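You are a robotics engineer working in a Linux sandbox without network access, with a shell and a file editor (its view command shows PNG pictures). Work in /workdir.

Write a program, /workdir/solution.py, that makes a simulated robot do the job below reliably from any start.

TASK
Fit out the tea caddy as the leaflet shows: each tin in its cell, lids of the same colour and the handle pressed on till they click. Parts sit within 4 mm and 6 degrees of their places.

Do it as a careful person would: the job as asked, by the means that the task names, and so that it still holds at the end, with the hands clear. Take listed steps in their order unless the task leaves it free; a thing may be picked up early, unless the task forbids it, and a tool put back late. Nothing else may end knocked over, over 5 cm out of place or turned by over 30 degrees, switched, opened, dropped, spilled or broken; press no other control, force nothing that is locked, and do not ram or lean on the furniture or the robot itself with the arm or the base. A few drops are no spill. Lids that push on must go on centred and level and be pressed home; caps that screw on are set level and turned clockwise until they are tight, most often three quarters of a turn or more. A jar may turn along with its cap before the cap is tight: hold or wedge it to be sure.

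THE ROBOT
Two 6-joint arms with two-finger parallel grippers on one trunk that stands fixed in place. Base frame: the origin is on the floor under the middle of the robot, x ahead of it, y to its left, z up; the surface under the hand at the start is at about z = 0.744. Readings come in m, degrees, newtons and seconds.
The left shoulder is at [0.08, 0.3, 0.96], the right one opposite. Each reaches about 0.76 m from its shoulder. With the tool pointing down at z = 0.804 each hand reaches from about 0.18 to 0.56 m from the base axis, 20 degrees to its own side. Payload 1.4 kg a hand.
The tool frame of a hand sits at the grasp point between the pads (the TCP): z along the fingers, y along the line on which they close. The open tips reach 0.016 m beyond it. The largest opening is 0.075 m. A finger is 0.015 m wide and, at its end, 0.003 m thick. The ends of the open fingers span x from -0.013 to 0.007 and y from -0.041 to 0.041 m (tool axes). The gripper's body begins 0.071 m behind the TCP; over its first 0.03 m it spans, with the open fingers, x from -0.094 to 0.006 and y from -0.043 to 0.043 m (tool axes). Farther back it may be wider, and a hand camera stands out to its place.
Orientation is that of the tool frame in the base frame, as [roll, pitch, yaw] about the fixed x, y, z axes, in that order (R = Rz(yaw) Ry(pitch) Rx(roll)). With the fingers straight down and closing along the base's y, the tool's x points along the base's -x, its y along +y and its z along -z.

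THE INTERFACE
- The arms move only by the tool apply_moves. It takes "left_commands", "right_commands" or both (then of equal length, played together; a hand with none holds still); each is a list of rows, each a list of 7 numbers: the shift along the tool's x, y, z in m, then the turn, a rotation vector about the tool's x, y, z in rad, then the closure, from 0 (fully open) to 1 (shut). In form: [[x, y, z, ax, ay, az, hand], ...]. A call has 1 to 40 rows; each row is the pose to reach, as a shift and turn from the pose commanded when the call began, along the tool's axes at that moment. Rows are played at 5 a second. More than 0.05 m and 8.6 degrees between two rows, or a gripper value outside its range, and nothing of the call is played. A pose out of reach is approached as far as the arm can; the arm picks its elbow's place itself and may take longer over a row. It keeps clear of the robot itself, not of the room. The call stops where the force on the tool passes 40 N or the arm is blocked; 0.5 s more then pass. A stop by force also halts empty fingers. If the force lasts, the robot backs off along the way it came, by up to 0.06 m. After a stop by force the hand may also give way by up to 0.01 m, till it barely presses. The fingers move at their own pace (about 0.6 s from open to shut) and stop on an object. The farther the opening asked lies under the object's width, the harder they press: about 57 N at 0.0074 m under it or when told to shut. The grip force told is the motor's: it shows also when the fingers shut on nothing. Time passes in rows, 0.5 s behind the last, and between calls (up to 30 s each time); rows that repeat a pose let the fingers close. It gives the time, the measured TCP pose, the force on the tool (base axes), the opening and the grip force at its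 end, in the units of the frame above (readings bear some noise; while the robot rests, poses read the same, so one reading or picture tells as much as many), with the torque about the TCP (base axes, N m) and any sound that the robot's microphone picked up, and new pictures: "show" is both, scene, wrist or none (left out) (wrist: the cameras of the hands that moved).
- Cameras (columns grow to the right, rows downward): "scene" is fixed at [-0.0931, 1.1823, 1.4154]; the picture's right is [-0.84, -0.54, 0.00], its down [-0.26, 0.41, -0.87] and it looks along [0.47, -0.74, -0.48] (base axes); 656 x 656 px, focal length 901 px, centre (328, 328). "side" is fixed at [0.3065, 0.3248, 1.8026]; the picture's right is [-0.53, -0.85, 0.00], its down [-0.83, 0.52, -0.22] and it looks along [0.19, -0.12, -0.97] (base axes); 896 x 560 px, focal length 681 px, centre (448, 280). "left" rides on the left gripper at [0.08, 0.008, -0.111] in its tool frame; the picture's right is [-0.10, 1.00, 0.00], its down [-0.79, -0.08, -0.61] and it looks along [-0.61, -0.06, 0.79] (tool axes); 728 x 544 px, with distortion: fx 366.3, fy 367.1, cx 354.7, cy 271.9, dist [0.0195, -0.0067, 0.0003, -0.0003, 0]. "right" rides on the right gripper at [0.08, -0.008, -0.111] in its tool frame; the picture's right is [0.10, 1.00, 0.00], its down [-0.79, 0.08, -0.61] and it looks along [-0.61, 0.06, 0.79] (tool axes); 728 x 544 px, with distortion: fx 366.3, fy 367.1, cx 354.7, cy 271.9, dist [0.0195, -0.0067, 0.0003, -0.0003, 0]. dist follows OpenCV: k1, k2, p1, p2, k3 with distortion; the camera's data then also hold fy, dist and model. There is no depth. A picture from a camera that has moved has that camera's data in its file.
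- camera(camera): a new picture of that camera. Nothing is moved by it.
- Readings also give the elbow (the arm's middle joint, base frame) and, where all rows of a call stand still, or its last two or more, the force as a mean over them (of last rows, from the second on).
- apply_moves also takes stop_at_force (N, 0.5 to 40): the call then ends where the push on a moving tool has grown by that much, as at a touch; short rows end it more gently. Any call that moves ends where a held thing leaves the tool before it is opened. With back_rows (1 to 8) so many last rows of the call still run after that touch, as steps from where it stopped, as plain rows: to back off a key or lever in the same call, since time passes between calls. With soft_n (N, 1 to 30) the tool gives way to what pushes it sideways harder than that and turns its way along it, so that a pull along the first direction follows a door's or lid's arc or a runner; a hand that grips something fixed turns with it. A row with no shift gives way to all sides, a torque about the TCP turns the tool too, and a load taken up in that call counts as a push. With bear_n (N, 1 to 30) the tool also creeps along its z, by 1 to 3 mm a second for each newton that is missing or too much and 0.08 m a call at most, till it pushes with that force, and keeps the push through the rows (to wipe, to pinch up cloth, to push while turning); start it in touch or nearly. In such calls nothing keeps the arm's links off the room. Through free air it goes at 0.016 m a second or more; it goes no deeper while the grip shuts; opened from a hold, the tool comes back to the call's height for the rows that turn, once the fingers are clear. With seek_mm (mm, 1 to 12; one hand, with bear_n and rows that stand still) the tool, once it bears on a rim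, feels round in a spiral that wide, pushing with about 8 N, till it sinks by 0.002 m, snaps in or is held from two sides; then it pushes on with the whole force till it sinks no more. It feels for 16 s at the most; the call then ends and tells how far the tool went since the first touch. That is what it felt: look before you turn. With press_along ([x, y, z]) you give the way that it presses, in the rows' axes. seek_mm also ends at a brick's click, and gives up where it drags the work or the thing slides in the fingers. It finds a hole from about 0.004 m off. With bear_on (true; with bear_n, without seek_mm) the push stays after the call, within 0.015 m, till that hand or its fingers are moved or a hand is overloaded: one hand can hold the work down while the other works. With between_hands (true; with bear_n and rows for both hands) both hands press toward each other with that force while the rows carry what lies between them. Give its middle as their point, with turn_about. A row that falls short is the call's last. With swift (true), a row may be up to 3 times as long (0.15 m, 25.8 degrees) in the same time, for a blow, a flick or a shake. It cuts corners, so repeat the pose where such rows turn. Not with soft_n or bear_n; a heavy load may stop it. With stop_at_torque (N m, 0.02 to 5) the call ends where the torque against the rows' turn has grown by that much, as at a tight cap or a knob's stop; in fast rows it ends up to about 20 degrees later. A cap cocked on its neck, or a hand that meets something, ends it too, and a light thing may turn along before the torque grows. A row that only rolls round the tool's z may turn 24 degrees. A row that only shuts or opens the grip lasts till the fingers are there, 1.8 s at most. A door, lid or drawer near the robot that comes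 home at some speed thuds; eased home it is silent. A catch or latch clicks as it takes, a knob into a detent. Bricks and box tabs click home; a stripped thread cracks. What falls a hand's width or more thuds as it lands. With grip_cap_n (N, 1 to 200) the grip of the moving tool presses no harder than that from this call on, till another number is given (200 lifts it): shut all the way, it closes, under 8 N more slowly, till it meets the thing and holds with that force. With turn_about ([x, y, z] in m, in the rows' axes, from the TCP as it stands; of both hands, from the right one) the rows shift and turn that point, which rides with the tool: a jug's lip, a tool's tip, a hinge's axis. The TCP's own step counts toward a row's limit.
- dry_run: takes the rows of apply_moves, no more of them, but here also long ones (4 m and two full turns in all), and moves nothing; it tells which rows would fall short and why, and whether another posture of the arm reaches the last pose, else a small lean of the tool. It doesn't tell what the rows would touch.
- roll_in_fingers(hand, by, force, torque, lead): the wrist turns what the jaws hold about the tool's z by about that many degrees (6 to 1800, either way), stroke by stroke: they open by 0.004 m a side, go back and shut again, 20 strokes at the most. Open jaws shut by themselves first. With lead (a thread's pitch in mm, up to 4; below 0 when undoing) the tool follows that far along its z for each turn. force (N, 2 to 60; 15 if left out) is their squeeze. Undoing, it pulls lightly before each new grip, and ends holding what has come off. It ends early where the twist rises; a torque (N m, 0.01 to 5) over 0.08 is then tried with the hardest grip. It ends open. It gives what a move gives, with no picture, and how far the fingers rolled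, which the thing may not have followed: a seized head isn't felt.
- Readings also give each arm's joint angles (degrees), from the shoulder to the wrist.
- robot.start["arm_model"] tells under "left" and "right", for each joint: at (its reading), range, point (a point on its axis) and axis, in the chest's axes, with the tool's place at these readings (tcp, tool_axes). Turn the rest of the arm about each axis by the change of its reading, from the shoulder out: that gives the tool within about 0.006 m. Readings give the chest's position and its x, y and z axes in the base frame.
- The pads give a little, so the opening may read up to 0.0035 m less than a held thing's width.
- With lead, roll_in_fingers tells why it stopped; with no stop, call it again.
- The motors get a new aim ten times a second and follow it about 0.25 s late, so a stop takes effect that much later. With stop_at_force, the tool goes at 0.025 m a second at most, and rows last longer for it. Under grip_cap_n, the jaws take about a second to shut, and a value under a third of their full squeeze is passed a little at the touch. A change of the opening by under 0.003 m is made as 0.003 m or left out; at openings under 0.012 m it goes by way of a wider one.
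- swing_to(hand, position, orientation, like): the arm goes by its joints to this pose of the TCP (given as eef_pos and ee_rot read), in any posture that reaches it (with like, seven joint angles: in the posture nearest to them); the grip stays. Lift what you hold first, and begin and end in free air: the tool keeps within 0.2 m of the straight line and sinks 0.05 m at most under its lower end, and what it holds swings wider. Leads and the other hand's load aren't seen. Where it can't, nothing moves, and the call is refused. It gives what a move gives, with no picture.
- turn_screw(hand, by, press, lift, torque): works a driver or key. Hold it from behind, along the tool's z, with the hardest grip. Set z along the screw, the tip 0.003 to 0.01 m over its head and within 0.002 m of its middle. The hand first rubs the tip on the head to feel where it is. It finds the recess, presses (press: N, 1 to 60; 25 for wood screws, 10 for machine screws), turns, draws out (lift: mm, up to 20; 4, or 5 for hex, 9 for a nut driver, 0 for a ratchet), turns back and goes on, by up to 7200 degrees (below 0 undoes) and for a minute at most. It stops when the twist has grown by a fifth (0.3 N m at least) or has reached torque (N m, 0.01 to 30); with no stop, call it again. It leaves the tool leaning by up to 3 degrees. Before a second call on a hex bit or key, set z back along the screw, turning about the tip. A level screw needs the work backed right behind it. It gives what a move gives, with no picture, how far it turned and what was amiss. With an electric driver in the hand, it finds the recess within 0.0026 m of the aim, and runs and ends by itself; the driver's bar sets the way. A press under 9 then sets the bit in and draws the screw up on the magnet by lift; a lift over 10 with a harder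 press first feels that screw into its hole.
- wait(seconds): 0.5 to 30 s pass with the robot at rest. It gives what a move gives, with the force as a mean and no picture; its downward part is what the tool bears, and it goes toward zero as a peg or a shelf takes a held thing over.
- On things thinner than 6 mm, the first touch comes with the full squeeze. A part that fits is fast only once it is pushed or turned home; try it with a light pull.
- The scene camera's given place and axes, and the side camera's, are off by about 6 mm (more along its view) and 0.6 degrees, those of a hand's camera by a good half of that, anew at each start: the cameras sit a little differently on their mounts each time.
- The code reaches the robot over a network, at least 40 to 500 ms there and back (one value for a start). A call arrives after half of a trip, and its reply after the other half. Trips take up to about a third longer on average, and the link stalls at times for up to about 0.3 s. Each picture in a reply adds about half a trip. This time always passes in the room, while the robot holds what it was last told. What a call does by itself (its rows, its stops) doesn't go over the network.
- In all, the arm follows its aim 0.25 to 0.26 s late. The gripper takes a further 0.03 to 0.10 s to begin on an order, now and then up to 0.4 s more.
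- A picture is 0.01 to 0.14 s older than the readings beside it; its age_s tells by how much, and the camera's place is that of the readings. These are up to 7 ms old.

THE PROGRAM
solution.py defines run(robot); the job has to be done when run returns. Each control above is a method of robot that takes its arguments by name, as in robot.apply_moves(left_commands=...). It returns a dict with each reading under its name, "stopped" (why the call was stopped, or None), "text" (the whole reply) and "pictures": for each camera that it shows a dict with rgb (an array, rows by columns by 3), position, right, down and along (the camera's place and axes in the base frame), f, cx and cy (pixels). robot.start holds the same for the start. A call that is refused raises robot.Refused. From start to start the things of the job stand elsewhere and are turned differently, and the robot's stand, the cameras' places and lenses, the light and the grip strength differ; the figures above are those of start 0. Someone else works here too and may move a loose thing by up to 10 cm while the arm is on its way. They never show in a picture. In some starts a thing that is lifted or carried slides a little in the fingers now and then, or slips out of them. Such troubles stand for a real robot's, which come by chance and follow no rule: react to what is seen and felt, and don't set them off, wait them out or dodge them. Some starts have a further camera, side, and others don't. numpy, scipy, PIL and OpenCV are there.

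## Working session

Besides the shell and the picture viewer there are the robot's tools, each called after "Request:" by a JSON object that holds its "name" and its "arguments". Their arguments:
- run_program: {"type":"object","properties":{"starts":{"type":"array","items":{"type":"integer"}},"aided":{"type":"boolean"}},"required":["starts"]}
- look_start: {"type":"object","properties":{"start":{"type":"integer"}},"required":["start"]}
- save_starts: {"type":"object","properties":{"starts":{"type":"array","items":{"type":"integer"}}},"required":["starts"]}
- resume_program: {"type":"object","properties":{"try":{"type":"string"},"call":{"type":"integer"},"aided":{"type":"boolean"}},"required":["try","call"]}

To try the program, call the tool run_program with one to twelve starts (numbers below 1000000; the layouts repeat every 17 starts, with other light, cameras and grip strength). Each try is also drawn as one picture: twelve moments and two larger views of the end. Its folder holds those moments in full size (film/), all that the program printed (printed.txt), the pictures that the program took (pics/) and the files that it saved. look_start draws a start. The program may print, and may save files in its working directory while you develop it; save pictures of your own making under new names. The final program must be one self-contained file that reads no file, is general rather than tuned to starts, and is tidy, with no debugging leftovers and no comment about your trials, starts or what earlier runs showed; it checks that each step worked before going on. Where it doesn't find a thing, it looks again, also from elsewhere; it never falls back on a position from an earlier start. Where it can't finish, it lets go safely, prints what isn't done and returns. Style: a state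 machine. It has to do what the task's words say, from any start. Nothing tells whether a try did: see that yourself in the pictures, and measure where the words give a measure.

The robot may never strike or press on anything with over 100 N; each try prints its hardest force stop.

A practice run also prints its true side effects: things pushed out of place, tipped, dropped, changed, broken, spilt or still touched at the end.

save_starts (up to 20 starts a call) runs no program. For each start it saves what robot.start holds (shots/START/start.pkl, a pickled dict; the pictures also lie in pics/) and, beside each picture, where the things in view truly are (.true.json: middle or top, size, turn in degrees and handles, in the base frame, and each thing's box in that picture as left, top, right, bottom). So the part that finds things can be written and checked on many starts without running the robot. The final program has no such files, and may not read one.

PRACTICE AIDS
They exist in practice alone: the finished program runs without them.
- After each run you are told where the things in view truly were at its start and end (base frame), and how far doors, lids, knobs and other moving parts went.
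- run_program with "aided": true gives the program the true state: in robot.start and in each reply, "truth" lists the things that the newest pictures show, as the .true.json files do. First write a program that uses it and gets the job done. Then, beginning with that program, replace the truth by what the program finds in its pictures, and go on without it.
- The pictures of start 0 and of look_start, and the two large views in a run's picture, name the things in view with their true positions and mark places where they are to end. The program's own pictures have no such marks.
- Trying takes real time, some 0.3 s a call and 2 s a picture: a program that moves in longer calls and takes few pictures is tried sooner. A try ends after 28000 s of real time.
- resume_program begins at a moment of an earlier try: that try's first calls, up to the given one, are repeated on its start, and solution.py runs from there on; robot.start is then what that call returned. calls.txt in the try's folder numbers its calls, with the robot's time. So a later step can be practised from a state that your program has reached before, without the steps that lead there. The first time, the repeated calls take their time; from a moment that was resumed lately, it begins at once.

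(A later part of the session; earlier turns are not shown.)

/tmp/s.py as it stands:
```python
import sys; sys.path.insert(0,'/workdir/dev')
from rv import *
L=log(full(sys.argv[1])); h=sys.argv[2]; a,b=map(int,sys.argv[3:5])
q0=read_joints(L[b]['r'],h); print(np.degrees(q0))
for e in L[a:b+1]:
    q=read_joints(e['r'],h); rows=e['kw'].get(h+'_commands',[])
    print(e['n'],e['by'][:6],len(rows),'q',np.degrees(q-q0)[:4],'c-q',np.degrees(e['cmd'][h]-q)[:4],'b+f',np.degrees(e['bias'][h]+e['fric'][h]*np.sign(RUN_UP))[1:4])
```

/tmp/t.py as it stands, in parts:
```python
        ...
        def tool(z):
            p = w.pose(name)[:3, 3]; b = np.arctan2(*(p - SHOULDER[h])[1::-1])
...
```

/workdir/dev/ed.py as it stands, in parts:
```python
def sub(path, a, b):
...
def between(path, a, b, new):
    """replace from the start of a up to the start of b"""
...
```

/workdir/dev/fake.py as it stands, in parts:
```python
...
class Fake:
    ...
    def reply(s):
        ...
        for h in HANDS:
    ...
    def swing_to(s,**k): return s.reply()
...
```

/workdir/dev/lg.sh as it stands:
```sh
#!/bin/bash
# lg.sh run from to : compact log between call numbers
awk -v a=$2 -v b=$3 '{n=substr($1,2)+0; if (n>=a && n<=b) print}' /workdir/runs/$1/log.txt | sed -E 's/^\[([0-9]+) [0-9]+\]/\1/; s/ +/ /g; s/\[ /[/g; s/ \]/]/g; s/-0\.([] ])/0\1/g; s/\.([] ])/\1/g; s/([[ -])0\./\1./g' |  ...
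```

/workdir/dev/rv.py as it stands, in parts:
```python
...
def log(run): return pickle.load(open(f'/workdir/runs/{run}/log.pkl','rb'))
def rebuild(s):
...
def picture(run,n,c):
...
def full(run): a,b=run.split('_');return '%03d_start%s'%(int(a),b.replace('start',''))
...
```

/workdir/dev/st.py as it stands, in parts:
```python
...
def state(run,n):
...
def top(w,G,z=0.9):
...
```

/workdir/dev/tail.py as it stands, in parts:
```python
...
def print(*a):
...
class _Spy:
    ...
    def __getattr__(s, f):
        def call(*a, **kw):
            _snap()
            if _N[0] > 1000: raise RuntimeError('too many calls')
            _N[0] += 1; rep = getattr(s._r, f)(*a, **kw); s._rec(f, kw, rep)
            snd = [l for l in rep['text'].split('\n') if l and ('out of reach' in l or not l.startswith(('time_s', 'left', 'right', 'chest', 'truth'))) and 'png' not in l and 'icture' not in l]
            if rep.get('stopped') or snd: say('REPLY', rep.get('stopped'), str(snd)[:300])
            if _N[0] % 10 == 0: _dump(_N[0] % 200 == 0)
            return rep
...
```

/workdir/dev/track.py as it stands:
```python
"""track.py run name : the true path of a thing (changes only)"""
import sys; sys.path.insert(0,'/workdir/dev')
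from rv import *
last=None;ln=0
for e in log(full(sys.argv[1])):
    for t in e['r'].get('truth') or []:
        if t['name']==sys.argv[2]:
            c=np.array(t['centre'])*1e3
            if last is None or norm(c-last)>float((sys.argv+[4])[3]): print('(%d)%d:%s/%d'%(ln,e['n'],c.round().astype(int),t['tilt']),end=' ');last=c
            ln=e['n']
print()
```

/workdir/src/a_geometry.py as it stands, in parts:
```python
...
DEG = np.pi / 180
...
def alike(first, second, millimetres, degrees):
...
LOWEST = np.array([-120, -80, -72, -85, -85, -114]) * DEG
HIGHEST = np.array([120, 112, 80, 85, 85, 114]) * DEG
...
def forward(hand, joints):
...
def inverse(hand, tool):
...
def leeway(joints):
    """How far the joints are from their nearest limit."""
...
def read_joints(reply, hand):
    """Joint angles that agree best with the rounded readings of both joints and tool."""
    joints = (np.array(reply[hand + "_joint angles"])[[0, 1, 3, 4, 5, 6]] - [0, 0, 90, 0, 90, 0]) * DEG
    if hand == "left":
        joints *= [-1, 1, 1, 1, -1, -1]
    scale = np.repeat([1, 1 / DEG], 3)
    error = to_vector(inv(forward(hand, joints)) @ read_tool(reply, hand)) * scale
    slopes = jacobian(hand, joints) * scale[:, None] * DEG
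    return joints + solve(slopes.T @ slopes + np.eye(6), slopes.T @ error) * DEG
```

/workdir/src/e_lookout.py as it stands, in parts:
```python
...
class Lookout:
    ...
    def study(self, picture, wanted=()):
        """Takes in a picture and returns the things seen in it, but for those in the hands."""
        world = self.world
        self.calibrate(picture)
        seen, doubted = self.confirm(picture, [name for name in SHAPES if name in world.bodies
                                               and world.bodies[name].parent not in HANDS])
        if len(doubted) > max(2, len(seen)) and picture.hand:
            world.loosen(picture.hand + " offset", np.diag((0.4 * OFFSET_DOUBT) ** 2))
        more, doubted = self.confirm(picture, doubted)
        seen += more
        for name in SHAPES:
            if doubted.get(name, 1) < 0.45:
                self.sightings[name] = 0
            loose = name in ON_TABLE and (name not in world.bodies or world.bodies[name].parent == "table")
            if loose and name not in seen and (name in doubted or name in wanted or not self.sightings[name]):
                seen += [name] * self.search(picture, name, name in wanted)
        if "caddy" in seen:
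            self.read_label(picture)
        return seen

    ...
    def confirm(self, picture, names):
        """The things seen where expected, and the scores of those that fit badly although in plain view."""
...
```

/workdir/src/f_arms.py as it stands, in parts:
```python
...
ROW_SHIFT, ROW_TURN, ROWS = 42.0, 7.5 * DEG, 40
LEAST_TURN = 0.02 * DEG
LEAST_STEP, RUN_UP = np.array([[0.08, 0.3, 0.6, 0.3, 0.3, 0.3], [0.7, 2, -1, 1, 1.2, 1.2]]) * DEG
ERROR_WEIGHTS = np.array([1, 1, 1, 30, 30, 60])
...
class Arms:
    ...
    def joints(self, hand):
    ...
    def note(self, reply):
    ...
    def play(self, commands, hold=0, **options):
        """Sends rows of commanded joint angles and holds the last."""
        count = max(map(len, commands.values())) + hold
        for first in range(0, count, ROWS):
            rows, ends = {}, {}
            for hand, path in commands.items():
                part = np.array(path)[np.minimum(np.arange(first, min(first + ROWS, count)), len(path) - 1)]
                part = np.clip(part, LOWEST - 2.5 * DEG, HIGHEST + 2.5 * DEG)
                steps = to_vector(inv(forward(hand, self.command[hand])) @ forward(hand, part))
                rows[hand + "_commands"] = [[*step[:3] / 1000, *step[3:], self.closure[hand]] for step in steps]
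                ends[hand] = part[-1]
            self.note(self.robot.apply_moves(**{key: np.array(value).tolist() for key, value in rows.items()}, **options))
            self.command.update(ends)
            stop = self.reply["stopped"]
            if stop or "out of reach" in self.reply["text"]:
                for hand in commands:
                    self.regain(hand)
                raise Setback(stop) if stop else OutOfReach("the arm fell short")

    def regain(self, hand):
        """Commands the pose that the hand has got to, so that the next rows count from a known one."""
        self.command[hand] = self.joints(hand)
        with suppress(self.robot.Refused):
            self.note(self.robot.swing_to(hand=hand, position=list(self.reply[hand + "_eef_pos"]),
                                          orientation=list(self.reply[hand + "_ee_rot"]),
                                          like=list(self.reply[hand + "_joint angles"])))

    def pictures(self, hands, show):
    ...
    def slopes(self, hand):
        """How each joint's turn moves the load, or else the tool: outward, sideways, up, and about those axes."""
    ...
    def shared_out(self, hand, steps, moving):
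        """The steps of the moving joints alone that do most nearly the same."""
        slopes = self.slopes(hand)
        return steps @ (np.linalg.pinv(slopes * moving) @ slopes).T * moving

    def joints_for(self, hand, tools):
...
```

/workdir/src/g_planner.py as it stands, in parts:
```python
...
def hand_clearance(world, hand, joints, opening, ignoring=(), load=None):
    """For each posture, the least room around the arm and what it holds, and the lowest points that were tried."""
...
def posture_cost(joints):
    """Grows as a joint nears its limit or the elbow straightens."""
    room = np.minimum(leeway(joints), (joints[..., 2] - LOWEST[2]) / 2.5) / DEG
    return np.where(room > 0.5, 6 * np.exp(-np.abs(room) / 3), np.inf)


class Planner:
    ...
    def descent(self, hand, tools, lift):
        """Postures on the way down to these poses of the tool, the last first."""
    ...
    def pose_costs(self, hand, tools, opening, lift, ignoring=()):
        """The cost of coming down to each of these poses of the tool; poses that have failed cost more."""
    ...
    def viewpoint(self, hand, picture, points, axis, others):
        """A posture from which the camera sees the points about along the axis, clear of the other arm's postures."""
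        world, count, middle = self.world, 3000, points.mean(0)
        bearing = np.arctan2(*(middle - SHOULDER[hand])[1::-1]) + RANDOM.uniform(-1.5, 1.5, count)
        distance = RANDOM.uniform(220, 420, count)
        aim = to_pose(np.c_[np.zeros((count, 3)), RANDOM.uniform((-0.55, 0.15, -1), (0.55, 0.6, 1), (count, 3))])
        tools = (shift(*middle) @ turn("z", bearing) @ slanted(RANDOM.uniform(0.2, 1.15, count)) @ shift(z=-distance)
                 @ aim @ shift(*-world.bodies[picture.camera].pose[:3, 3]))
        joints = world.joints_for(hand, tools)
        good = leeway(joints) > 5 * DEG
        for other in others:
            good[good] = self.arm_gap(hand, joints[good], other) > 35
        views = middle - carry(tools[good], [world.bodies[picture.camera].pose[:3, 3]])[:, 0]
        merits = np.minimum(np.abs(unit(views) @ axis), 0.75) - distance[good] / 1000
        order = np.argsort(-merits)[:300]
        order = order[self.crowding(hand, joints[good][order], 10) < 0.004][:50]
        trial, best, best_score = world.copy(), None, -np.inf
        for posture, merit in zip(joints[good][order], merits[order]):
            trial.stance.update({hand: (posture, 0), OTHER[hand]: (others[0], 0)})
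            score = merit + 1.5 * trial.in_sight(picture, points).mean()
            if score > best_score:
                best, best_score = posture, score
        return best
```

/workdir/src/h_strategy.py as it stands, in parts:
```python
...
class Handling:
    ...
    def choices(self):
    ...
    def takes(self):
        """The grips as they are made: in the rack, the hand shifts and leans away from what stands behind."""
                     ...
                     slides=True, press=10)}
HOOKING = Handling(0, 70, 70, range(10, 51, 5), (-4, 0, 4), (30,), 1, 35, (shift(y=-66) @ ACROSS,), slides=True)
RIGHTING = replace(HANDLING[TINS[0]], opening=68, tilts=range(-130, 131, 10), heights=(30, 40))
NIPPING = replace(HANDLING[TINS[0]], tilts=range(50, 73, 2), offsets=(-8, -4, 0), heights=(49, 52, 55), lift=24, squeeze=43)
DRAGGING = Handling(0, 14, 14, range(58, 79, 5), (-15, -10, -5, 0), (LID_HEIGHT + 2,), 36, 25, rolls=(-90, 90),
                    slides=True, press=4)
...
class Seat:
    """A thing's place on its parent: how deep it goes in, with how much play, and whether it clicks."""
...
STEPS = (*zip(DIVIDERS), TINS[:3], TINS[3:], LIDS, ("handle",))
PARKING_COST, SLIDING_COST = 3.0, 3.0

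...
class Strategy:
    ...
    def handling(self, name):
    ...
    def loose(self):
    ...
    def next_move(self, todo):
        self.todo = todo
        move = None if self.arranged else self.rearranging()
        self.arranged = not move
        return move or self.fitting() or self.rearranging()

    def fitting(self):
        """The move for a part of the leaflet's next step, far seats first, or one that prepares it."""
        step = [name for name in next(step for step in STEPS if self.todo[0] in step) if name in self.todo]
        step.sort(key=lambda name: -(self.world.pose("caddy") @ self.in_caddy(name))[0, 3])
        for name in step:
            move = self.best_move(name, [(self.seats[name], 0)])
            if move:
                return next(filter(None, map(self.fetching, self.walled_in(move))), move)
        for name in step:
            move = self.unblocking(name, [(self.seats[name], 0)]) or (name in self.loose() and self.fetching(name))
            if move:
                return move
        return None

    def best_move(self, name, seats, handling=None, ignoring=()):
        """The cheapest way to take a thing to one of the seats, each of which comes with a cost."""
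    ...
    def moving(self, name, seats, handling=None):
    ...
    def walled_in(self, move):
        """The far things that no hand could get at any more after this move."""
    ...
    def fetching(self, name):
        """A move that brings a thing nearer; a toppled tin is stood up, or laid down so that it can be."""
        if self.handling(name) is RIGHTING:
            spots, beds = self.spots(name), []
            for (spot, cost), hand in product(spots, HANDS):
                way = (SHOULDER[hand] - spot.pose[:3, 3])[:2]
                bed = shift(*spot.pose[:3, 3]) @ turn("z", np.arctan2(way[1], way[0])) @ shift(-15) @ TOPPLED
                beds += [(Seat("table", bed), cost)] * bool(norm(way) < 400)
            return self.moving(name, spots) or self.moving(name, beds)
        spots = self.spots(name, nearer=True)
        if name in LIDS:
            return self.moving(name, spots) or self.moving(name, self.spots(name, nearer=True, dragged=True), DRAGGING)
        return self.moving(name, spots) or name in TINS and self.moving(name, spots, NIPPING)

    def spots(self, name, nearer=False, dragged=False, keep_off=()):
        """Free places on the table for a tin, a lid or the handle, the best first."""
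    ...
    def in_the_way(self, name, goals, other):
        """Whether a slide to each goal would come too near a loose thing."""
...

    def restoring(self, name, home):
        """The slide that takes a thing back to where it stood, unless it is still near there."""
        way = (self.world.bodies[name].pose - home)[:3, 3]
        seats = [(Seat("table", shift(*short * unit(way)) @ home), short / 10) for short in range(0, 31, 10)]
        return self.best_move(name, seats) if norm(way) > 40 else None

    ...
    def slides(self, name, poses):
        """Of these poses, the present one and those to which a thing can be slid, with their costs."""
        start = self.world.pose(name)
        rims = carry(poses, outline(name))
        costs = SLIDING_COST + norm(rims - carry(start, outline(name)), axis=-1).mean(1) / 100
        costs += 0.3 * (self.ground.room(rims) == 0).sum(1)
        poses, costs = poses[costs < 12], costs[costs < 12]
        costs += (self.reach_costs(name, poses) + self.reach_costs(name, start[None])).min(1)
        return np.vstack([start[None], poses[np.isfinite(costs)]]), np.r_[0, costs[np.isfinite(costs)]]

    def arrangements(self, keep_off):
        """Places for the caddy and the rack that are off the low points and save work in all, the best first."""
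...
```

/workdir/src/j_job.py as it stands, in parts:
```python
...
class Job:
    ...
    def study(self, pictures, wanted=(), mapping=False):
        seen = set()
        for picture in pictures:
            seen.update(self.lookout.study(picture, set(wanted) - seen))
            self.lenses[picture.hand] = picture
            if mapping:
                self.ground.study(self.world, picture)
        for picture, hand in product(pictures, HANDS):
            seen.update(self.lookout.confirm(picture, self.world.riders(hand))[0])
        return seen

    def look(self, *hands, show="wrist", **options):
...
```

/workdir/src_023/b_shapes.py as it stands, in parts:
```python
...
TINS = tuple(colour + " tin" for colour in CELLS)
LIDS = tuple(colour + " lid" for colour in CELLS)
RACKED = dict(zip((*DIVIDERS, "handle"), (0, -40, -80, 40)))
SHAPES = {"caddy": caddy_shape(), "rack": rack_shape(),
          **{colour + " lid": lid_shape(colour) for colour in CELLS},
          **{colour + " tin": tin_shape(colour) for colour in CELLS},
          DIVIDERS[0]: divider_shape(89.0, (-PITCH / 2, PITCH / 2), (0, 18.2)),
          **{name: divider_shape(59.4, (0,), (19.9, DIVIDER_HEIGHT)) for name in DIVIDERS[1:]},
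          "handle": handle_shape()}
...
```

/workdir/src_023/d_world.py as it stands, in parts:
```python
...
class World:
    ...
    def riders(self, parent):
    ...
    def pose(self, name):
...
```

```bash
cd /workdir && cp -r src src_025 && for d in runs/025_*; do cp $d/map.pkl maps/${d##*start}.pkl; done; python dev/sm.py 25 | cut -c1-420
```

```text
0: [blL]@8 [ra]@25 loD@41 fiD@77 seD@113 yeT@152!LIF:measured_one reT@165 grT@193 [puT]@218 yeT@236/11!ENT:go_in puT@386 orT@412 blT@438 yeL@466 reL@491 grL@517 puL@540 orL@560 blL@588 ha@609/3 [ra]@696 end 715
1: loD@8 fiD@45 seD@85 yeT@126 reT@153 grT@181 grT@184 puT@208 puT@211 orT@240 blT@265 yeL@293 reL@321 grL@349 puL@386 orL@409 blL@436 ha@460/2 end 528
10: [grL]@8 [puT]@25 [ca]@43 loD@64/2 fiD@124 seD@165 grT@213 reT@242 yeT@271 blT@297 orT@332 puT@356 grL@386 reL@418 yeL@442 blL@469!GRI:blue_lid!REC:fell_short blL@492!GRI:measured_one blL@508!GRI:blue_lid!REC:fell_short blL@538!REA:nothing_moved blL@542!REA:nothing_moved blL@546!REA:nothing_moved blL@550!REA:nothing_moved blL@554!REA:fell_short!REC:nothing_moved*17!FIN:nothing_moved end 580
14: [blL]@8 [blT]@25 [puT]@44 [reT]@63 [reL]@80 [reL]@100 [grT]@119 [ca]@137 loD@167/2 fiD@221 seD@252 yeT@287 reT@316 grT@344 puT@376 orT@405 blT@437 yeL@465 reL@486 grL@509 puL@535 blL@557 [ha]@588 orL@614 ha@642 end 687
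15: loD@8 fiD@47 seD@82 grT@111 reT@140 yeT@167 blT@192 orT@222 puT@249 grL@274 blL@293!REA:free_path blL@295 reL@324 orL@344 yeL@367 puL@389 ha@408 end 441
22: [ca]@8 [grL]@26 [yeL]@44 [ra]@60 loD@79 fiD@118 seD@158 yeT@192 reT@219 grT@246 puT@272 orT@297 blT@322 yeL@347 reL@369 grL@393 puL@425 end 558
28: [ca]@8 [ra]@26 loD@41 fiD@70 seD@103 grT@135 reT@162 yeT@190 blT@213 orT@236 puT@262 grL@287 reL@311 yeL@332 blL@359 orL@381 puL@404 ha@427 end 464
3: [puL]@8 [ca]@25 [ra]@46 loD@61 fiD@86 seD@127 yeT@161!CAR:measured_one yeT@176 reT@205 grT@231 puT@256 orT@286 blT@314 yeL@341 puL@365 reL@388 orL@417 grL@442 blL@466 ha@490 end 528
4: [yeL]@8 [orL]@29 [ra]@45 loD@68 fiD@104 seD@133 yeT@176 reT@202 grT@228 puT@255 orT@284 blT@312 yeL@337 reL@360 grL@386 puL@411 orL@435 blL@455 ha@476 [ra]@512 end 537
70: [orT]@8 [ca]@29 [yeL]@50 [blL]@67 [orL]@84 [orL]@87 [ca]@103 [ca]@117 [ca]@129 [ca]@141 [ca]@153 [ca]@167 [ca]@180 [ca]@194 [ca]@207 [ca]@219 [ca]@231 [ca]@243 [ca]@255 [ca]@268 [ca]@281 [ca]@293 [ca]@305 [ca]@318 [ca]@332 [ca]@344 [ca]@357 [ca]@369 [ca]@381 [ca]@393 [ca]@406 [ca]@418 [ca]@431 [ca]@444 [ca]@457 [ca]@469 [ca]@482 [ca]@495 [ca]@507 [ca]@521 [ca]@536 [ca]@548 [ca]@561 [ca]@573 [ca]@585 [ca]@597 [ca]
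8: [ca]@8 [ra]@25 loD@41 fiD@89 seD@127/2 grT@181 reT@213 yeT@238 blT@268 orT@298 puT@322 grL@349/2 reL@378 yeL@400 blL@425 orL@449 puL@474 ha@498 [ra]@531 end 550
9: [grL]@8 [ca]@28 [ra]@45 loD@61/2 fiD@131 seD@182/5 grT@323 reT@350 yeT@377!LIF:measured_one blT@432 orT@462 puT@492 grL@522 reL@550 blL@572 orL@601 puL@625 ha@664/2 [ra]@737 end 757
```

```bash
cd /workdir && export OMP_NUM_THREADS=1; dev/lg.sh 025_start10 469 560 200 | grep -v "RECOVER$\|REACH$\|GRIP$" | head -48
```

```text
469 look rl ca ra yeL yeT 14 [.2 0 -.5] lean [.3 0]
469 == MOVE blue lid right -> blue tin cost 10.1 tilt 49 from [794 -158] to [430 141]
472 look r 0 
474 look lrs ca ra blL blT 10 
477 settle 2 2 [1.2 -1.4 .4 .1 -.1 -.4]
478 go [-3.5 -.4 -7.2 -.6 .4 .1] 
487 settle 9 1.50 [-3.5 -.3 -6.4 -.9 .5 -.4]
488 fingers .00 .00 44.00
488 PRINT GRIP: the fingers missed the blue lid
489 REPLY None ['right hand out of reach, approached as far as the arm can: row 1 (row 1: the arm is stretched; short by .0 m and 5.0 degrees)']
490 PRINT RECOVER: the arm fell short
491 fingers 56 55.90 .00
492 go [0 -.1 -1.5 0 0 0] 
492 == MOVE blue lid right -> blue tin cost 14.0 tilt 49 from [794 -158] to [430 141]
494 look r 0 
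496 look lrs ca ra blL blT 9 
505 REPLY stopped in row 26 (right hand): the arm was blocked (hand on something outside); the commanded pose is now the measured one ['stops so far: 1', 'stopped in row 26 (right hand): the arm was b
506 REPLY None ['stops so far: 1']
506 PRINT GRIP: stopped in row 26 (right hand): the arm was blocked (hand on something outside); the commanded pose is now the measured one
507 REPLY None ['stops so far: 1']
507 fingers 72.20 72.20 .00
508 REPLY None ['stops so far: 1']
508 go [2.7 0 2.3 0 -.5 .1] 
508 == MOVE blue lid right -> blue tin cost 16.0 tilt 49 from [794 -158] to [430 141]
509 REPLY None ['stops so far: 1']
510 REPLY None ['stops so far: 1']
511 REPLY None ['stops so far: 1']
511 look r 0 
512 REPLY None ['stops so far: 1']
513 REPLY None ['stops so far: 1']
513 look lrs ca ra blL blT 10 
514 REPLY None ['stops so far: 1']
515 REPLY None ['stops so far: 1']
516 REPLY None ['stops so far: 1']
517 REPLY None ['stops so far: 1']
518 REPLY None ['stops so far: 1']
519 REPLY None ['stops so far: 1']
520 REPLY None ['stops so far: 1']
521 REPLY None ['stops so far: 1']
522 REPLY None ['stops so far: 1']
523 REPLY None ['stops so far: 1']
523 settle 9 2 [3.7 -2.2 6.6 .1 -.5 -.2]
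524 REPLY None ['stops so far: 1']
524 go [-1 .3 -6.4 -.4 .1 -.5] 
525 REPLY None ['stops so far: 1']
526 REPLY None ['stops so far: 1']
527 REPLY None ['stops so far: 1']
528 REPLY None ['stops so far: 1']
```

```bash
cd /workdir && export OMP_NUM_THREADS=1; sed -i "s/'chest', 'truth'))) and/'chest', 'truth', 'stops so'))) and/" dev/tail.py; dev/lg.sh 025_start10 535 560 260 | grep "PRINT\|reach" | head -8; python /tmp/s.py 25_10 right 476 489 | sed -E 's/ +/ /g; s/([[ -])0\./\1./g'| cut -c1-90; python - <<'E'
import sys; sys.path.insert(0,'/workdir/dev')
from st import *
w,G,P,S=state('25_10',474)
print({k:np.degrees(v) for k,v in w.values.items() if 'right' in k and 'play' not in k}, w.pose('blue lid')[:3,3], w.pose('table')[2,3])
L=log(full('25_10'))
for n in (487,504,505,538,541,542): print(n,L[n]['r']['right_joint angles'],np.degrees(L[n]['cmd']['right']),L[n]['r']['right_contact_force'])
E
```

```text
535 REPLY None ['right hand out of reach, approached as far as the arm can: row 1 (row 1: the arm is stretched; short by .0 m and 4.0 degrees)', 'stops so far: 1']
536 PRINT RECOVER: the arm fell short
541 PRINT REACH: row 2 steps farther than a row can; nothing moved
545 PRINT REACH: row 1 steps farther than a row can; nothing moved
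549 PRINT REACH: row 2 steps farther than a row can; nothing moved
553 PRINT REACH: row 2 steps farther than a row can; nothing moved
559 REPLY None ['left hand out of reach, approached as far as the arm can: row 1 (row 1: the arm is stretched; short by .005 m and .0 degrees)', 'stops so far: 1']
[ 4.93 86.55 -69.98 25.89 -34.21 -30.73]
476 settle 29 q [ 1.15 -15.41 29.31 -10.86] c-q [ .33 1.3 -.62 .45] b+f [-.43 .17 -.48]
477 settle 20 q [ 1.13 -.89 -1.09 4.3 ] c-q [-. 1.72 -1.08 .78] b+f [-.43 .15 -.5 ]
478 go 6 q [ .43 .45 -1.28 1.48] c-q [-.18 2.08 .26 -.67] b+f [-.43 .15 -.5 ]
479 settle 14 q [ .43 -1.18 2.26 -.7 ] c-q [-.02 2.47 -1.45 1.56] b+f [-. -.14 -.07]
480 settle 16 q [ .44 -. -.41 1.48] c-q [-.03 2.64 -.89 .68] b+f [ .2 .04 -.3 ]
481 settle 15 q [ .44 .25 -.58 .66] c-q [-.03 2.57 -.47 1.24] b+f [ .27 .22 -.23]
482 settle 15 q [ .47 -.33 .7 .01] c-q [-.05 3.37 -1.89 2.11] b+f [ .44 .05 -.06]
483 settle 16 q [ .44 1.05 -2.22 1.8 ] c-q [.01 2.28 .61 .62] b+f [ .35 .22 -.23]
484 settle 15 q [ .36 .67 -1.02 .31] c-q [ .06 2.73 -.71 2.1 ] b+f [ .41 .29 -.06]
485 settle 16 q [ .34 1.22 -2.87 2.82] c-q [-. 2.89 -.07 .41] b+f [ .51 .46 -.23]
486 settle 16 q [ .23 1.48 -2.99 2.23] c-q [ .09 2.93 -.19 1.02] b+f [ .58 .62 -.24]
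487 settle 16 q [ .22 1.93 -3.83 2.5 ] c-q [-.02 2.9 .12 1.14] b+f [ .63 .79 -.22]
488 g 4 q [ .04 2.14 -3.91 1.63] c-q [.16 2.69 .2 2.01] b+f [ .63 .79 -.22]
489 g 4 q [. . . .] c-q [. . . .] b+f [ .63 .79 -.22]
{'right offset': array([ 0.27,  1.28, -1.7 ,  6.63,  0.11, -1.11]), 'right sag': array([-0.18, -0.45,  0.21,  3.79,  0.  ,  0.  ])} [ 794.05 -157.67  744.21] 744.207437445029
487 [5.1, 88.5, 0.0, 16.2, 28.4, 56.1, -30.6] [  5.14  91.38 -73.7   29.53 -33.81 -30.56] [-2.0, 0.2, 5.5]
504 [4.1, 88.2, 0.0, 18.2, 30.2, 50.2, -31.7] [  5.13 100.71 -74.5   42.31 -36.5  -30.79] [0.1, -4.6, 21.0]
505 [2.5, 84.4, 0.0, 26.6, 24.8, 43.8, -34.7] [  2.51  84.38 -63.38  24.84 -46.21 -34.69] [-20.1, -0.7, 5.0]
538 [5.2, 92.4, 0.0, 10.0, 32.1, 54.0, -30.3] [  5.25  92.41 -80.01  32.07 -36.02 -30.3 ] [-6.7, -0.7, 2.7]
541 [6.4, 90.0, 0.0, 5.9, 38.7, 58.1, -31.2] [  6.4   90.04 -84.09  38.68 -31.89 -31.21] [0.2, 0.2, -0.4]
542 [6.3, 89.9, 0.0, 8.7, 38.2, 58.0, -31.2] [  6.4   90.04 -84.09  38.68 -31.89 -31.21] [-5.6, 0.4, -2.2]
```

```bash
cd /workdir && export OMP_NUM_THREADS=1; cd dev && python - <<'E'
from ed import *
sub(A,'''    """Joint angles that agree best with the rounded readings of both joints and tool."""''','''    """Joint angles, with the elbow up, that agree best with the rounded readings of both joints and tool."""''')
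sub(A,'''    return joints + solve(slopes.T @ slopes + np.eye(6), slopes.T @ error) * DEG
''','''    joints += solve(slopes.T @ slopes + np.eye(6), slopes.T @ error) * DEG
    return joints if joints[2] > LOWEST[2] else inverse(hand, forward(hand, joints))
''')
sub(F,"part = np.clip(part, LOWEST - 2.5 * DEG, HIGHEST + 2.5 * DEG)","part = np.clip(part, LOWEST - OVERRUN, HIGHEST + OVERRUN)")
sub(F,"LEAST_TURN = 0.02 * DEG\n","LEAST_TURN, OVERRUN = 0.02 * DEG, np.array([2.5, 2.5, 0, 2.5, 2.5, 2.5]) * DEG\n")
sub(F,'''        self.command[hand] = self.joints(hand)
        with suppress(self.robot.Refused):
            self.note(self.robot.swing_to(hand=hand, position=list(self.reply[hand + "_eef_pos"]),
                                          orientation=list(self.reply[hand + "_ee_rot"]),
                                          like=list(self.reply[hand + "_joint angles"])))
''','''        self.command[hand], like = self.joints(hand), list(self.reply[hand + "_joint angles"])
        like[3] = max(like[3], 30)
        with suppress(self.robot.Refused):
            self.note(self.robot.swing_to(hand=hand, position=list(self.reply[hand + "_eef_pos"]),
                                          orientation=list(self.reply[hand + "_ee_rot"]), like=like))
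''')
sub(F,'''        return steps @ (np.linalg.pinv(slopes * moving) @ slopes).T * moving
''','''        extra = steps * ~moving @ (np.linalg.pinv(slopes * moving) @ slopes).T
        return (steps + extra / max(1, np.abs(extra).max() / (2 * DEG))) * moving
''')
sub(G,"(joints[..., 2] - LOWEST[2]) / 2.5) / DEG","(joints[..., 2] - LOWEST[2] - 5 * DEG) / 2) / DEG")
sub(G,"good = leeway(joints) > 5 * DEG","good = posture_cost(joints) < 1.2")
sub(H,'''                return next(filter(None, map(self.fetching, self.walled_in(move))), move)''','''                awkward = [name] if move.cost > AWKWARD_COST and name in self.loose() else []
                return next(filter(None, map(self.fetching, awkward + self.walled_in(move))), move)''')
sub(H,"PARKING_COST, SLIDING_COST = 3.0, 3.0","PARKING_COST, SLIDING_COST, AWKWARD_COST = 3.0, 3.0, 9.0")
sub(H,'''        if name in LIDS:
            return self.moving(name, spots) or self.moving(name, self.spots(name, nearer=True, dragged=True), DRAGGING)
        return self.moving(name, spots) or name in TINS and self.moving(name, spots, NIPPING)
''','''        move = self.moving(name, spots)
        if name in RACKED or move and move.cost < AWKWARD_COST:
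            return move
        if name in LIDS:
            return self.moving(name, self.spots(name, nearer=True, dragged=True), DRAGGING) or move
        return self.moving(name, spots, NIPPING) or move
''')
E
cd ..; dev/lg.sh 025_start22 440 470 200 | tail -12; dev/lg.sh 025_start70 103 141 130 | grep -v "settle"; grep MOVE runs/025_start70/log.txt | head -6
```

```text
460 look rls ca ra 10 [.2 .1 -.2] lean [.1 0]
460 SEARCH
462 look rls ca ra 10 [.2 .1 -.2] lean [.1 0]
462 SEARCH
464 look rls ca ra 10 [.2 .1 -.2] lean [.1 0]
464 SEARCH
466 look rls ca ra 10 [.2 .1 -.2] lean [.1 0]
466 SEARCH
468 look rls ca ra 10 [.2 .1 -.2] lean [.1 0]
468 SEARCH
470 look rls ca ra 10 [.2 .1 -.2] lean [.1 0]
470 SEARCH
103 look rl ca ra orL 12 [-.1 -1.3 -.6] lean [.2 0]
103 == MOVE caddy right -> table cost .2 tilt 0 from [503 -40] to [503 -20]
103 REACH
106 look r ca 4 [.8 -20.1 0 .8 -20.1 0] lean [0 0]
106 GRIP
108 go [.3 1 -.3 0 .1 .2] [.8 -20.1 0 .8 -20.1 0] lean [0 0]
109 fingers .00 18.90 60.30
109 SLIDE
110 push [0 0 0] felt [1.2, .2, 1.1] [.8 -20.1 0 .8 -20.1 0] lean [0 0]
111 go [-.9 -1.8 -.3 -.2 .2 .5] [.8 -20.1 0 .8 -20.1 0] lean [0 0]
112 go [.4 -1.1 0 -.1 .1 .3] [.8 -20.1 0 .8 -20.1 0] lean [0 0]
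113 go [.2 -1.1 -.2 -.1 .1 .3] [.8 -20.1 0 .8 -20.1 0] lean [0 0]
113 RELEASE
114 push [0 0 0] felt [-1.0, -1.5, -.2] [-.9 .8 0 -.9 -.1 0] lean [0 0]
115 fingers 26 26.00 .10
116 go [-.2 -.2 0 0 0 0] [-.9 .8 0 -.9 -.1 0] lean [0 0]
116 CHECK
117 look rl ca 9 [-1.2 -.4 0 -1.2 -2.1 0] lean [0 0]
117 == MOVE caddy right -> table cost .2 tilt 0 from [502 -21] to [502 -21]
117 REACH
119 look r ca 4 [0 .1 0 0 0 0] lean [0 0]
119 GRIP
121 go [.8 .8 -.5 -.1 0 0] [0 .1 0 0 0 0] lean [0 0]
122 fingers .00 18.60 60.40
122 SLIDE
123 push [0 0 0] felt [.1, .9, -.2] [0 .1 0 0 0 0] lean [0 0]
124 go [-.1 1.1 -.5 .1 0 0] [0 .1 0 0 0 0] lean [0 0]
125 go [.4 3.6 -.8 .1 0 .2] [0 .1 0 0 0 0] lean [0 0]
125 RELEASE
126 push [0 0 0] felt [2.0, 2.1, -2.1] [2.3 -3 0 2.3 -3.8 0] lean [0 0]
127 fingers 26 25.70 .00
128 go [-2.1 -.5 -2.2 0 .2 0] [2.3 -3 0 2.3 -3.8 0] lean [0 0]
128 CHECK
129 look rl ca 9 [1.6 -2.1 0 1.6 -2.8 0] lean [0 0]
129 == MOVE caddy right -> table cost .2 tilt 0 from [503 -24] to [503 -24]
129 REACH
131 look r ca 4 [0 0 0 0 0 0] lean [0 0]
131 GRIP
133 go [.6 -.2 -.8 0 0 -.2] [0 0 0 0 0 0] lean [0 0]
134 fingers .00 18.90 60.10
134 SLIDE
135 push [0 0 0] felt [-.5, -.9, .7] [0 0 0 0 0 0] lean [0 0]
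136 go [-.6 0 -.5 0 .1 0] [0 0 0 0 0 0] lean [0 0]
137 go [-.6 0 -.5 0 .1 0] [0 0 0 0 0 0] lean [0 0]
137 RELEASE
138 push [0 0 0] felt [1.9, 1.3, .7] [.5 .4 0 .5 .4 0] lean [0 0]
139 fingers 26 25.70 .20
140 go [-.9 -.3 -1.5 0 .2 0] [.5 .4 0 .5 .4 0] lean [0 0]
140 CHECK
141 look rl ca 9 [-.4 .1 0 -.4 .1 0] lean [0 0]
141 == MOVE caddy right -> table cost .2 tilt 0 from [503 -24] to [503 -24]
141 REACH
[8 22] == MOVE orange tin left -> table cost 1.8 tilt 26 from [531.  -1.] to [570. 140.]
[29 86] == MOVE caddy right -> table cost 0.3 tilt 0 from [ 644. -120.] to [504. -40.]
[50 141] == MOVE yellow lid right -> table cost 5.0 tilt 24 from [ 619. -268.] to [ 590. -220.]
[67 185] == MOVE blue lid right -> table cost 5.2 tilt 11 from [ 551. -515.] to [ 470. -290.]
[84 235] == MOVE orange lid right -> table cost 5.9 tilt 24 from [ 628. -398.] to [ 440. -160.]
[87 247] == MOVE orange lid right -> table cost 5.4 tilt 6 from [ 594. -356.] to [ 440. -160.]
```

```bash
cd /workdir && export OMP_NUM_THREADS=1; sed -n 1,40p dev/rv.py; cat > /tmp/d.py <<'E'
import sys; sys.path.insert(0,'/workdir/dev')
from st import *
w,G,P,S=state('25_70',117);S.todo=[n for s in STEPS for n in s]
im=top(w,G)
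for g in islice(S.arrangements(np.zeros((0,3))),8):
    print({k:v[:2,3].round() for k,v in g.items()},end=' ')
    if 'rack' in g:
        seat=[(Seat("table", inv(w.pose("table")) @ g['rack']), 0)]
        m=S.best_move('rack',seat)
        print([o for o in S.loose() if S.in_the_way('rack',g['rack'],o)],m and m.cost)
h=S.handling('rack');print(P.pose_costs('right',w.pose('rack')@h.takes,h.opening,h.lift).round(1))
for o in S.loose(): 
    if S.in_the_way('rack',g['rack'],o): print(o,len(S.spots(o)),S.moving(o,S.spots(o)) is not None)
cv2.imwrite('/workdir/v/a.png',im[:,200:])
E
python /tmp/d.py
```

```text
"""rv.py run:call:cam ...  overlay after re-studying the picture from the saved state (suffix :0 = before, :n = no overlay)"""
import sys; sys.path.insert(0,'/workdir/dev')
from lib import *
import functools
@functools.lru_cache(None)
def log(run): return pickle.load(open(f'/workdir/runs/{run}/log.pkl','rb'))
def rebuild(s):
    w=World(s['stance']);sh={n:b.shape for n,b in w.bodies.items()}
    w.bodies={n:Body(p,T.copy(),SHAPES.get(n) or sh.get(n)) for n,(p,T) in s['bodies'].items()}
    w.spans=dict(s['spans']);w.values=deepcopy(s['values']);w.covariance=s['cov'].astype(float).copy();w.slack=deepcopy(s['slack'])
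    for h in HANDS: k=w.spans[h+' sag'].start; w.covariance[k,k]=w.covariance[k,k] or SAG_DOUBT[0]**2
    L=Lookout(World(s['stance']));L.world=w;L.sightings={n:int(n in w.bodies) for n in SHAPES};return w,L
def picture(run,n,c):
    d=dict(log(run)[n]['r']['pictures'][c]);k=sum(c in e['r']['pictures'] for e in log(run)[:n]);d['rgb']=cv2.imread(sorted(glob.glob(f'/workdir/runs/{run}/pics/*_{c}.png'),key=lambda f:int(f.split('/')[-1].split('_')[0]))[k])[:,:,::-1];return Picture(c,d)
CAM={'l':'left','r':'right','s':'scene','t':'side'}
def full(run): a,b=run.split('_');return '%03d_start%s'%(int(a),b.replace('start',''))
if __name__=='__main__':
    ims=[]
    for a in sys.argv[1:]:
        run,n,c,*o=a.split(':');run=full(run);n=next(e['n'] for e in log(run)[int(n):] if 'world' in e and CAM[c] in e['r']['pictures']);p=picture(run,n,CAM[c]);w,L=rebuild(log(run)[n]['world'])
        out=[]
        for k in SHAPES:
            if k in w.bodies:
                m=w.match(p,k)
                if m.score and (not SHAPES[k].rings or w.bodies[k].parent!='table' or m.score<.6): out.append('%s %.2f/%.2f/%.0f/%.1f'%(''.join(x[:2] for x in k.split()),m.score,m.share,m.surprise,L.paint(p,k,m,1)))
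        print(a,'; '.join(out).replace('0.','.'))
        if not o: L.study(p)
        im=overlay(w,p,['x'] if o==['n'] else None)
        if p.hand: im=im[::-1,::-1].copy()
        cv2.putText(im,a,(5,20),0,.6,(0,0,255),2);ims.append(im)
    cv2.imwrite('/workdir/v/a.png',mont(ims,2 if len(ims)>1 else 1,728,544) if len(ims)<5 else mont(ims,3,546,408))
{'rack': array([ 585., -424.])} [] None
{'rack': array([ 595., -420.])} [] None
{'rack': array([ 604., -416.])} [] None
{'rack': array([ 613., -413.])} [] None
{'rack': array([ 622., -409.])} [] None
{'caddy': array([502., -20.]), 'rack': array([ 585., -424.])} [] None
{'rack': array([ 632., -405.])} [] None
{'caddy': array([502., -60.]), 'rack': array([ 585., -424.])} [] None
[[inf inf inf inf inf inf inf inf inf inf inf inf inf inf inf inf inf inf inf inf inf inf inf inf inf inf inf]]
```

View /workdir/v/a.png

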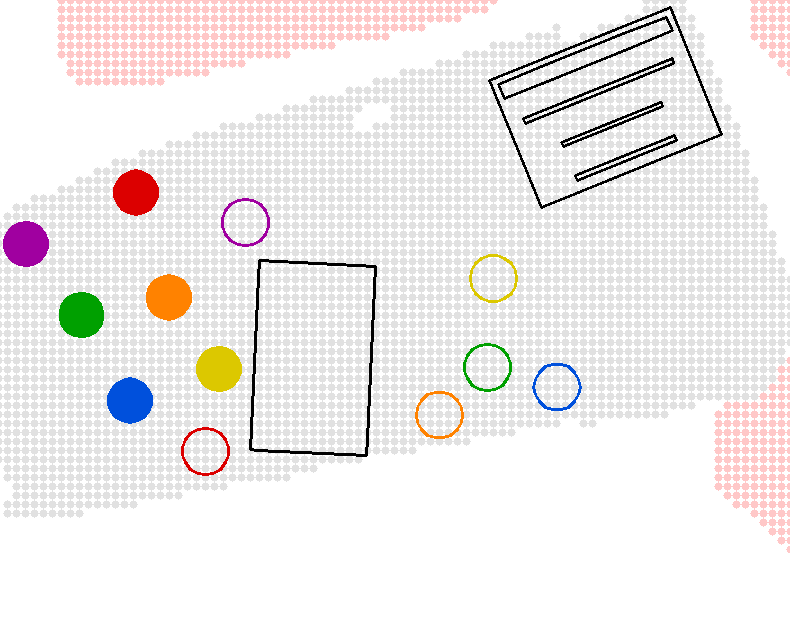

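```bash
cd /workdir && export OMP_NUM_THREADS=1; cat > /tmp/d.py <<'E'
import sys; sys.path.insert(0,'/workdir/dev')
from st import *
w,G,P,S=state('25_70',117);S.todo=[n for s in STEPS for n in s]
for hts in (30,34,37):
  h=replace(HOOKING,tilts=range(40,66,5),offsets=(-8,-4,0,4,8),heights=(hts,))
  T=w.pose('rack')@h.takes[0];D=P.descent('right',T,h.lift)
  print(hts)
  for k in range(0,len(T),5):
    print(' tilt',h.choices[1][k],'elbow',np.degrees(D[0][k+2,2]).round(),'gap',np.min([hand_clearance(w,'right',d[k:k+5],70)[0] for d in D],0).round(1), 'low',hand_clearance(w,'right',D[0][k:k+5],70)[0].round(1))
E
python /tmp/d.py; python - <<'E'
import sys; sys.path.insert(0,'/workdir/dev')
from rv import *
run=full('25_22');n=462;w,L=rebuild(log(run)[n]['world'])
for c in ('right','left','scene'):
    p=picture(run,n,c);s,d=L.confirm(p,[k for k in SHAPES]);print(c,[x[:2]+x[-3] for x in s],d)
E
```

```text
30
 tilt 40.0 elbow -72.0 gap [ 1.8  0.7 -0.4 -1.4 -2.5] low [ 1.8  0.7 -0.4 -1.4 -2.5]
 tilt 45.0 elbow -72.0 gap [-2.4 -1.9 -2.1 -2.6 -1.5] low [-2.4 -1.9 -2.1 -2.6 -1.5]
 tilt 50.0 elbow -61.0 gap [-1.6 -1.4 -1.5  2.5  2.8] low [-1.6 -1.4 -1.5  2.5  2.8]
 tilt 55.0 elbow -44.0 gap [-1.7 -1.1 -1.8  1.1  1.1] low [-1.7 -1.1 -1.8  1.1  1.1]
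 tilt 60.0 elbow -35.0 gap [-1.7 -0.9 -2.  -0.9 -0.9] low [-1.7 -0.9 -2.  -0.9 -0.9]
 tilt 65.0 elbow -28.0 gap [-11. -11. -11. -11. -11.] low [-11. -11. -11. -11. -11.]
34
 tilt 40.0 elbow -72.0 gap [ 2.1  1.   0.3 -0.7 -1.7] low [ 2.1  1.   0.3 -0.7 -1.7]
 tilt 45.0 elbow -72.0 gap [-2.2 -2.1 -1.9 -2.8 -1.7] low [-2.2 -2.1 -1.9 -2.8 -1.7]
 tilt 50.0 elbow -62.0 gap [-1.3 -0.6  2.2  2.5  3.9] low [-1.3 -0.6  2.2  2.5  3.9]
 tilt 55.0 elbow -44.0 gap [-1.7 -0.6  0.9  2.2  5.1] low [-1.7 -0.6  0.9  2.2  5.1]
 tilt 60.0 elbow -35.0 gap [-1.8 -0.5 -0.5  2.   3.1] low [-1.8 -0.5 -0.5  2.   3.1]
 tilt 65.0 elbow -28.0 gap [-7. -7. -7. -7. -7.] low [-7. -7. -7. -7. -7.]
37
 tilt 40.0 elbow -72.0 gap [ 2.8  1.7  0.6 -0.5 -1.5] low [ 2.8  1.7  0.6 -0.5 -1.5]
 tilt 45.0 elbow -72.0 gap [-2.  -2.2 -1.7 -2.1 -1.8] low [-2.  -2.2 -1.7 -2.1 -1.8]
 tilt 50.0 elbow -62.0 gap [-0.6  1.6  3.4  5.2  5. ] low [-0.6  1.6  3.4  5.2  5. ]
 tilt 55.0 elbow -44.0 gap [-0.3  0.7  3.4  3.9  6.2] low [-0.3  0.7  3.4  3.9  6.2]
 tilt 60.0 elbow -35.0 gap [-0.2 -0.2  2.5  2.5  6. ] low [-0.2 -0.2  2.5  2.5  6. ]
 tilt 65.0 elbow -27.0 gap [-4. -4. -4. -4. -4.] low [-4. -4. -4. -4. -4.]
right ['orl'] {}
left ['cad', 'grl', 'rel', 'grt', 'blt', 'ort'] {}
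scene ['cad', 'raa', 'yet', 'had'] {'yellow lid': np.float64(0.17807591658630614), 'orange lid': np.float64(0.0)}
```

```bash
cd /workdir && export OMP_NUM_THREADS=1; cd dev && python - <<'E'
from ed import *
sub(H,"range(10, 51, 5), (-4, 0, 4), (30,), 1, 35,","range(10, 61, 5), (-4, 0, 4, 8), (30, 33), 1, 35,")
between(H,'''        move = None
        for goals in islice''','    def restoring','''        move = None
        for goals in islice(self.arrangements(keep_off), 8):
            seats = {name: [(Seat("table", inv(self.world.pose("table")) @ goal), 0)] for name, goal in goals.items()}
            if all(self.best_move(name, seats[name], ignoring=(*self.loose(), *goals)) for name in goals):
                self.goals, name = goals, next(iter(goals))
                clearing = [other for other in self.loose() if self.in_the_way(name, goals[name], other)]
                move = next(filter(None, (self.moving(each, seats.get(each) or self.spots(each))
                                          for each in clearing or [name])), None)
            if move:
                break
        self.goals = {}
        return move

''')
sub(H,'''        poses, costs = poses[costs < 12], costs[costs < 12]
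''','''        useful = (costs < 12) & ~alike(poses, start, 10, 5)
        poses, costs = poses[useful], costs[useful]
''')
sub(E,"            if doubted.get(name, 1) < 0.45:","            if picture.hand and doubted.get(name, 1) < 0.45:")
sub(J,'''            seen.update(self.lookout.confirm(picture, self.world.riders(hand))[0])
''','''            seen.update(self.lookout.confirm(picture, self.world.riders(hand))[0])
        self.lookout.sightings.update({name: self.lookout.sightings[name] or 1 for name in seen})
''')
E
cd ..; dev/lg.sh 025_start9 377 392 150 | cut -c1-120; python dev/track.py 25_9 "yellow tea tin" 2;  python dev/track.py 25_0 "yellow tea tin" 6 | cut -c1-400; python dev/track.py 25_3 "yellow tea tin" 6 | cut -c1-300; dev/lg.sh 025_start0 236 275 150 | cut -c1-120 | grep -v settle
```

```text
377 look lr ca ra reT 9 [-.5 .8 0] lean [0 .1]
377 == MOVE yellow tin left -> caddy cost .6 tilt 20 from [398 438] to [500 15]
377 REACH
380 look l yeT 3 
380 GRIP
382 settle 2 2 [.4 -1.5 .1 -.1 .2 .3]
383 go [1.1 .7 -.5 0 .1 0] 
383 settle 0 1.50 [1.1 .7 -.5 0 .1 0]
384 fingers 46 49.00 20.30
384 LIFT
385 REPLY stopped in row 10 (left hand): the held thing left the tool; the commanded pose is now the measured one ['hear
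386 REPLY None ['heard: thud']
386 PRINT LIFT: stopped in row 10 (left hand): the held thing left the tool; the commanded pose is now the measured one
386 RECOVER
386 RETRIEVE
387 fingers 55 54.70 .10
389 look lrs ca ra 12 
391 look lrs ca ra 17 
(0)0:[397 436 782]/0 (384)385:[ 94 174  78]/6 (385)386:[233 328  42]/179 
(0)0:[641 268 779]/0 (160)161:[626 323 769]/90 (242)243:[623 322 819]/90 (243)244:[555 128 838]/2 (244)245:[554 128 832]/2 (246)247:[555 129 824]/6 (268)269:[556 125 829]/10 (272)273:[555 126 822]/10 (286)287:[555 121 830]/9 (293)294:[552 124 823]/9 (300)301:[557 127 829]/9 (306)307:[555 129 822]/9 (315)316:[551 126 830]/9 (317)318:[550 127 823]/9 (322)323:[559 124 828]/9 (325)326:[556 126 822]/9 
(0)0:[391 314 771]/0 (170)171:[391 313 823]/0 (171)172:[409 349 761]/90 (184)185:[409 349 813]/90 (185)186:[273 233 969]/47 (186)187:[474  70 824]/1 (188)189:[473  70 818]/1 (192)193:[477  71 810]/1 (194)195:[478  71 798]/0 (196)197:[477  71 786]/0 (198)199:[480  70 778]/1 
236 look lr ca ra puT 8 [.5 2.1 .5] lean [-.3 0]
236 == MOVE yellow tin left -> caddy cost 4.3 tilt 40 from [635 290] to [557 132]
236 REACH
239 look l ca yeT 6 
239 GRIP
241 go [1.3 -.5 .4 -.2 -.1 0] 
242 fingers 46 49.10 23.20
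242 LIFT
243 go [1.4 .1 2.3 0 -.2 0] 
243 CARRY
246 look l ca ra yeT 10 [-.4 -.2 46.7] lean [3.7 .3]
246 ENTER
248 look l ca ra yeT 10 [-.1 .4 39.2] lean [.1 -.2]
250 look l ca ra yeT 10 [-.4 .8 42] lean [.3 -.3]
251 dip [-.1 -1.1 36] lean [.2 .3]
252 look l ca ra yeT 10 [-1.4 -1.1 36.3] lean [1.1 .4]
253 push [0 0 -3] felt [-.8, 1.1, 4.8] [-1.5 -1.3 35.8] lean [1.1 .4]
254 look l ca ra yeT 10 [-2.4 -1.3 36.2] lean [1.7 .5]
255 push [0 0 -6] felt [.6, -.4, 7.6] [-1.9 -1.2 34.2] lean [1.5 .7]
256 look l ca ra yeT 10 [-4.2 -1.6 35.8] lean [2.5 .9]
257 go [1.3 -.1 1.9 0 -.1 0] [-4.1 -2.8 40.5] lean [2.5 1.1]
259 look l ca ra yeT 10 [1.5 2.2 42.1] lean [-.3 -.3]
261 look l ca ra yeT 10 [-.2 1.3 42.1] lean [-.2 -.1]
262 dip [.1 -1.1 35.3] lean [-.4 .6]
263 look l ca ra yeT 10 [-.3 -1.1 35.5] lean [0 .7]
264 push [0 0 -3] felt [-6.4, 5.6, 4.6] [-.3 -.6 34.6] lean [0 .6]
265 look l ca ra yeT 10 [-1.2 -.9 35.3] lean [.1 .7]
266 push [0 0 -6] felt [-5.9, 4.5, 6.8] [-.6 -1.1 33.5] lean [-.2 .8]
267 look l ca ra yeT 10 [-1.4 -1 35.3] lean [.1 .8]
268 go [1.9 0 2.4 0 -.1 0] [-1.1 -2.7 40] lean [0 1]
270 look l ca ra yeT 10 [.1 2.7 42.6] lean [.3 -.3]
272 look l ca ra yeT 10 [-.2 4 42.5] lean [.3 -.6]
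273 dip [0 1.4 35.5] lean [.3 .3]
274 look l ca ra yeT 10 [.1 1.6 36] lean [.2 .3]
275 push [0 0 -3] felt [-4.5, 3.2, 3.8] [.1 1.3 35] lean [.2 .3]
```

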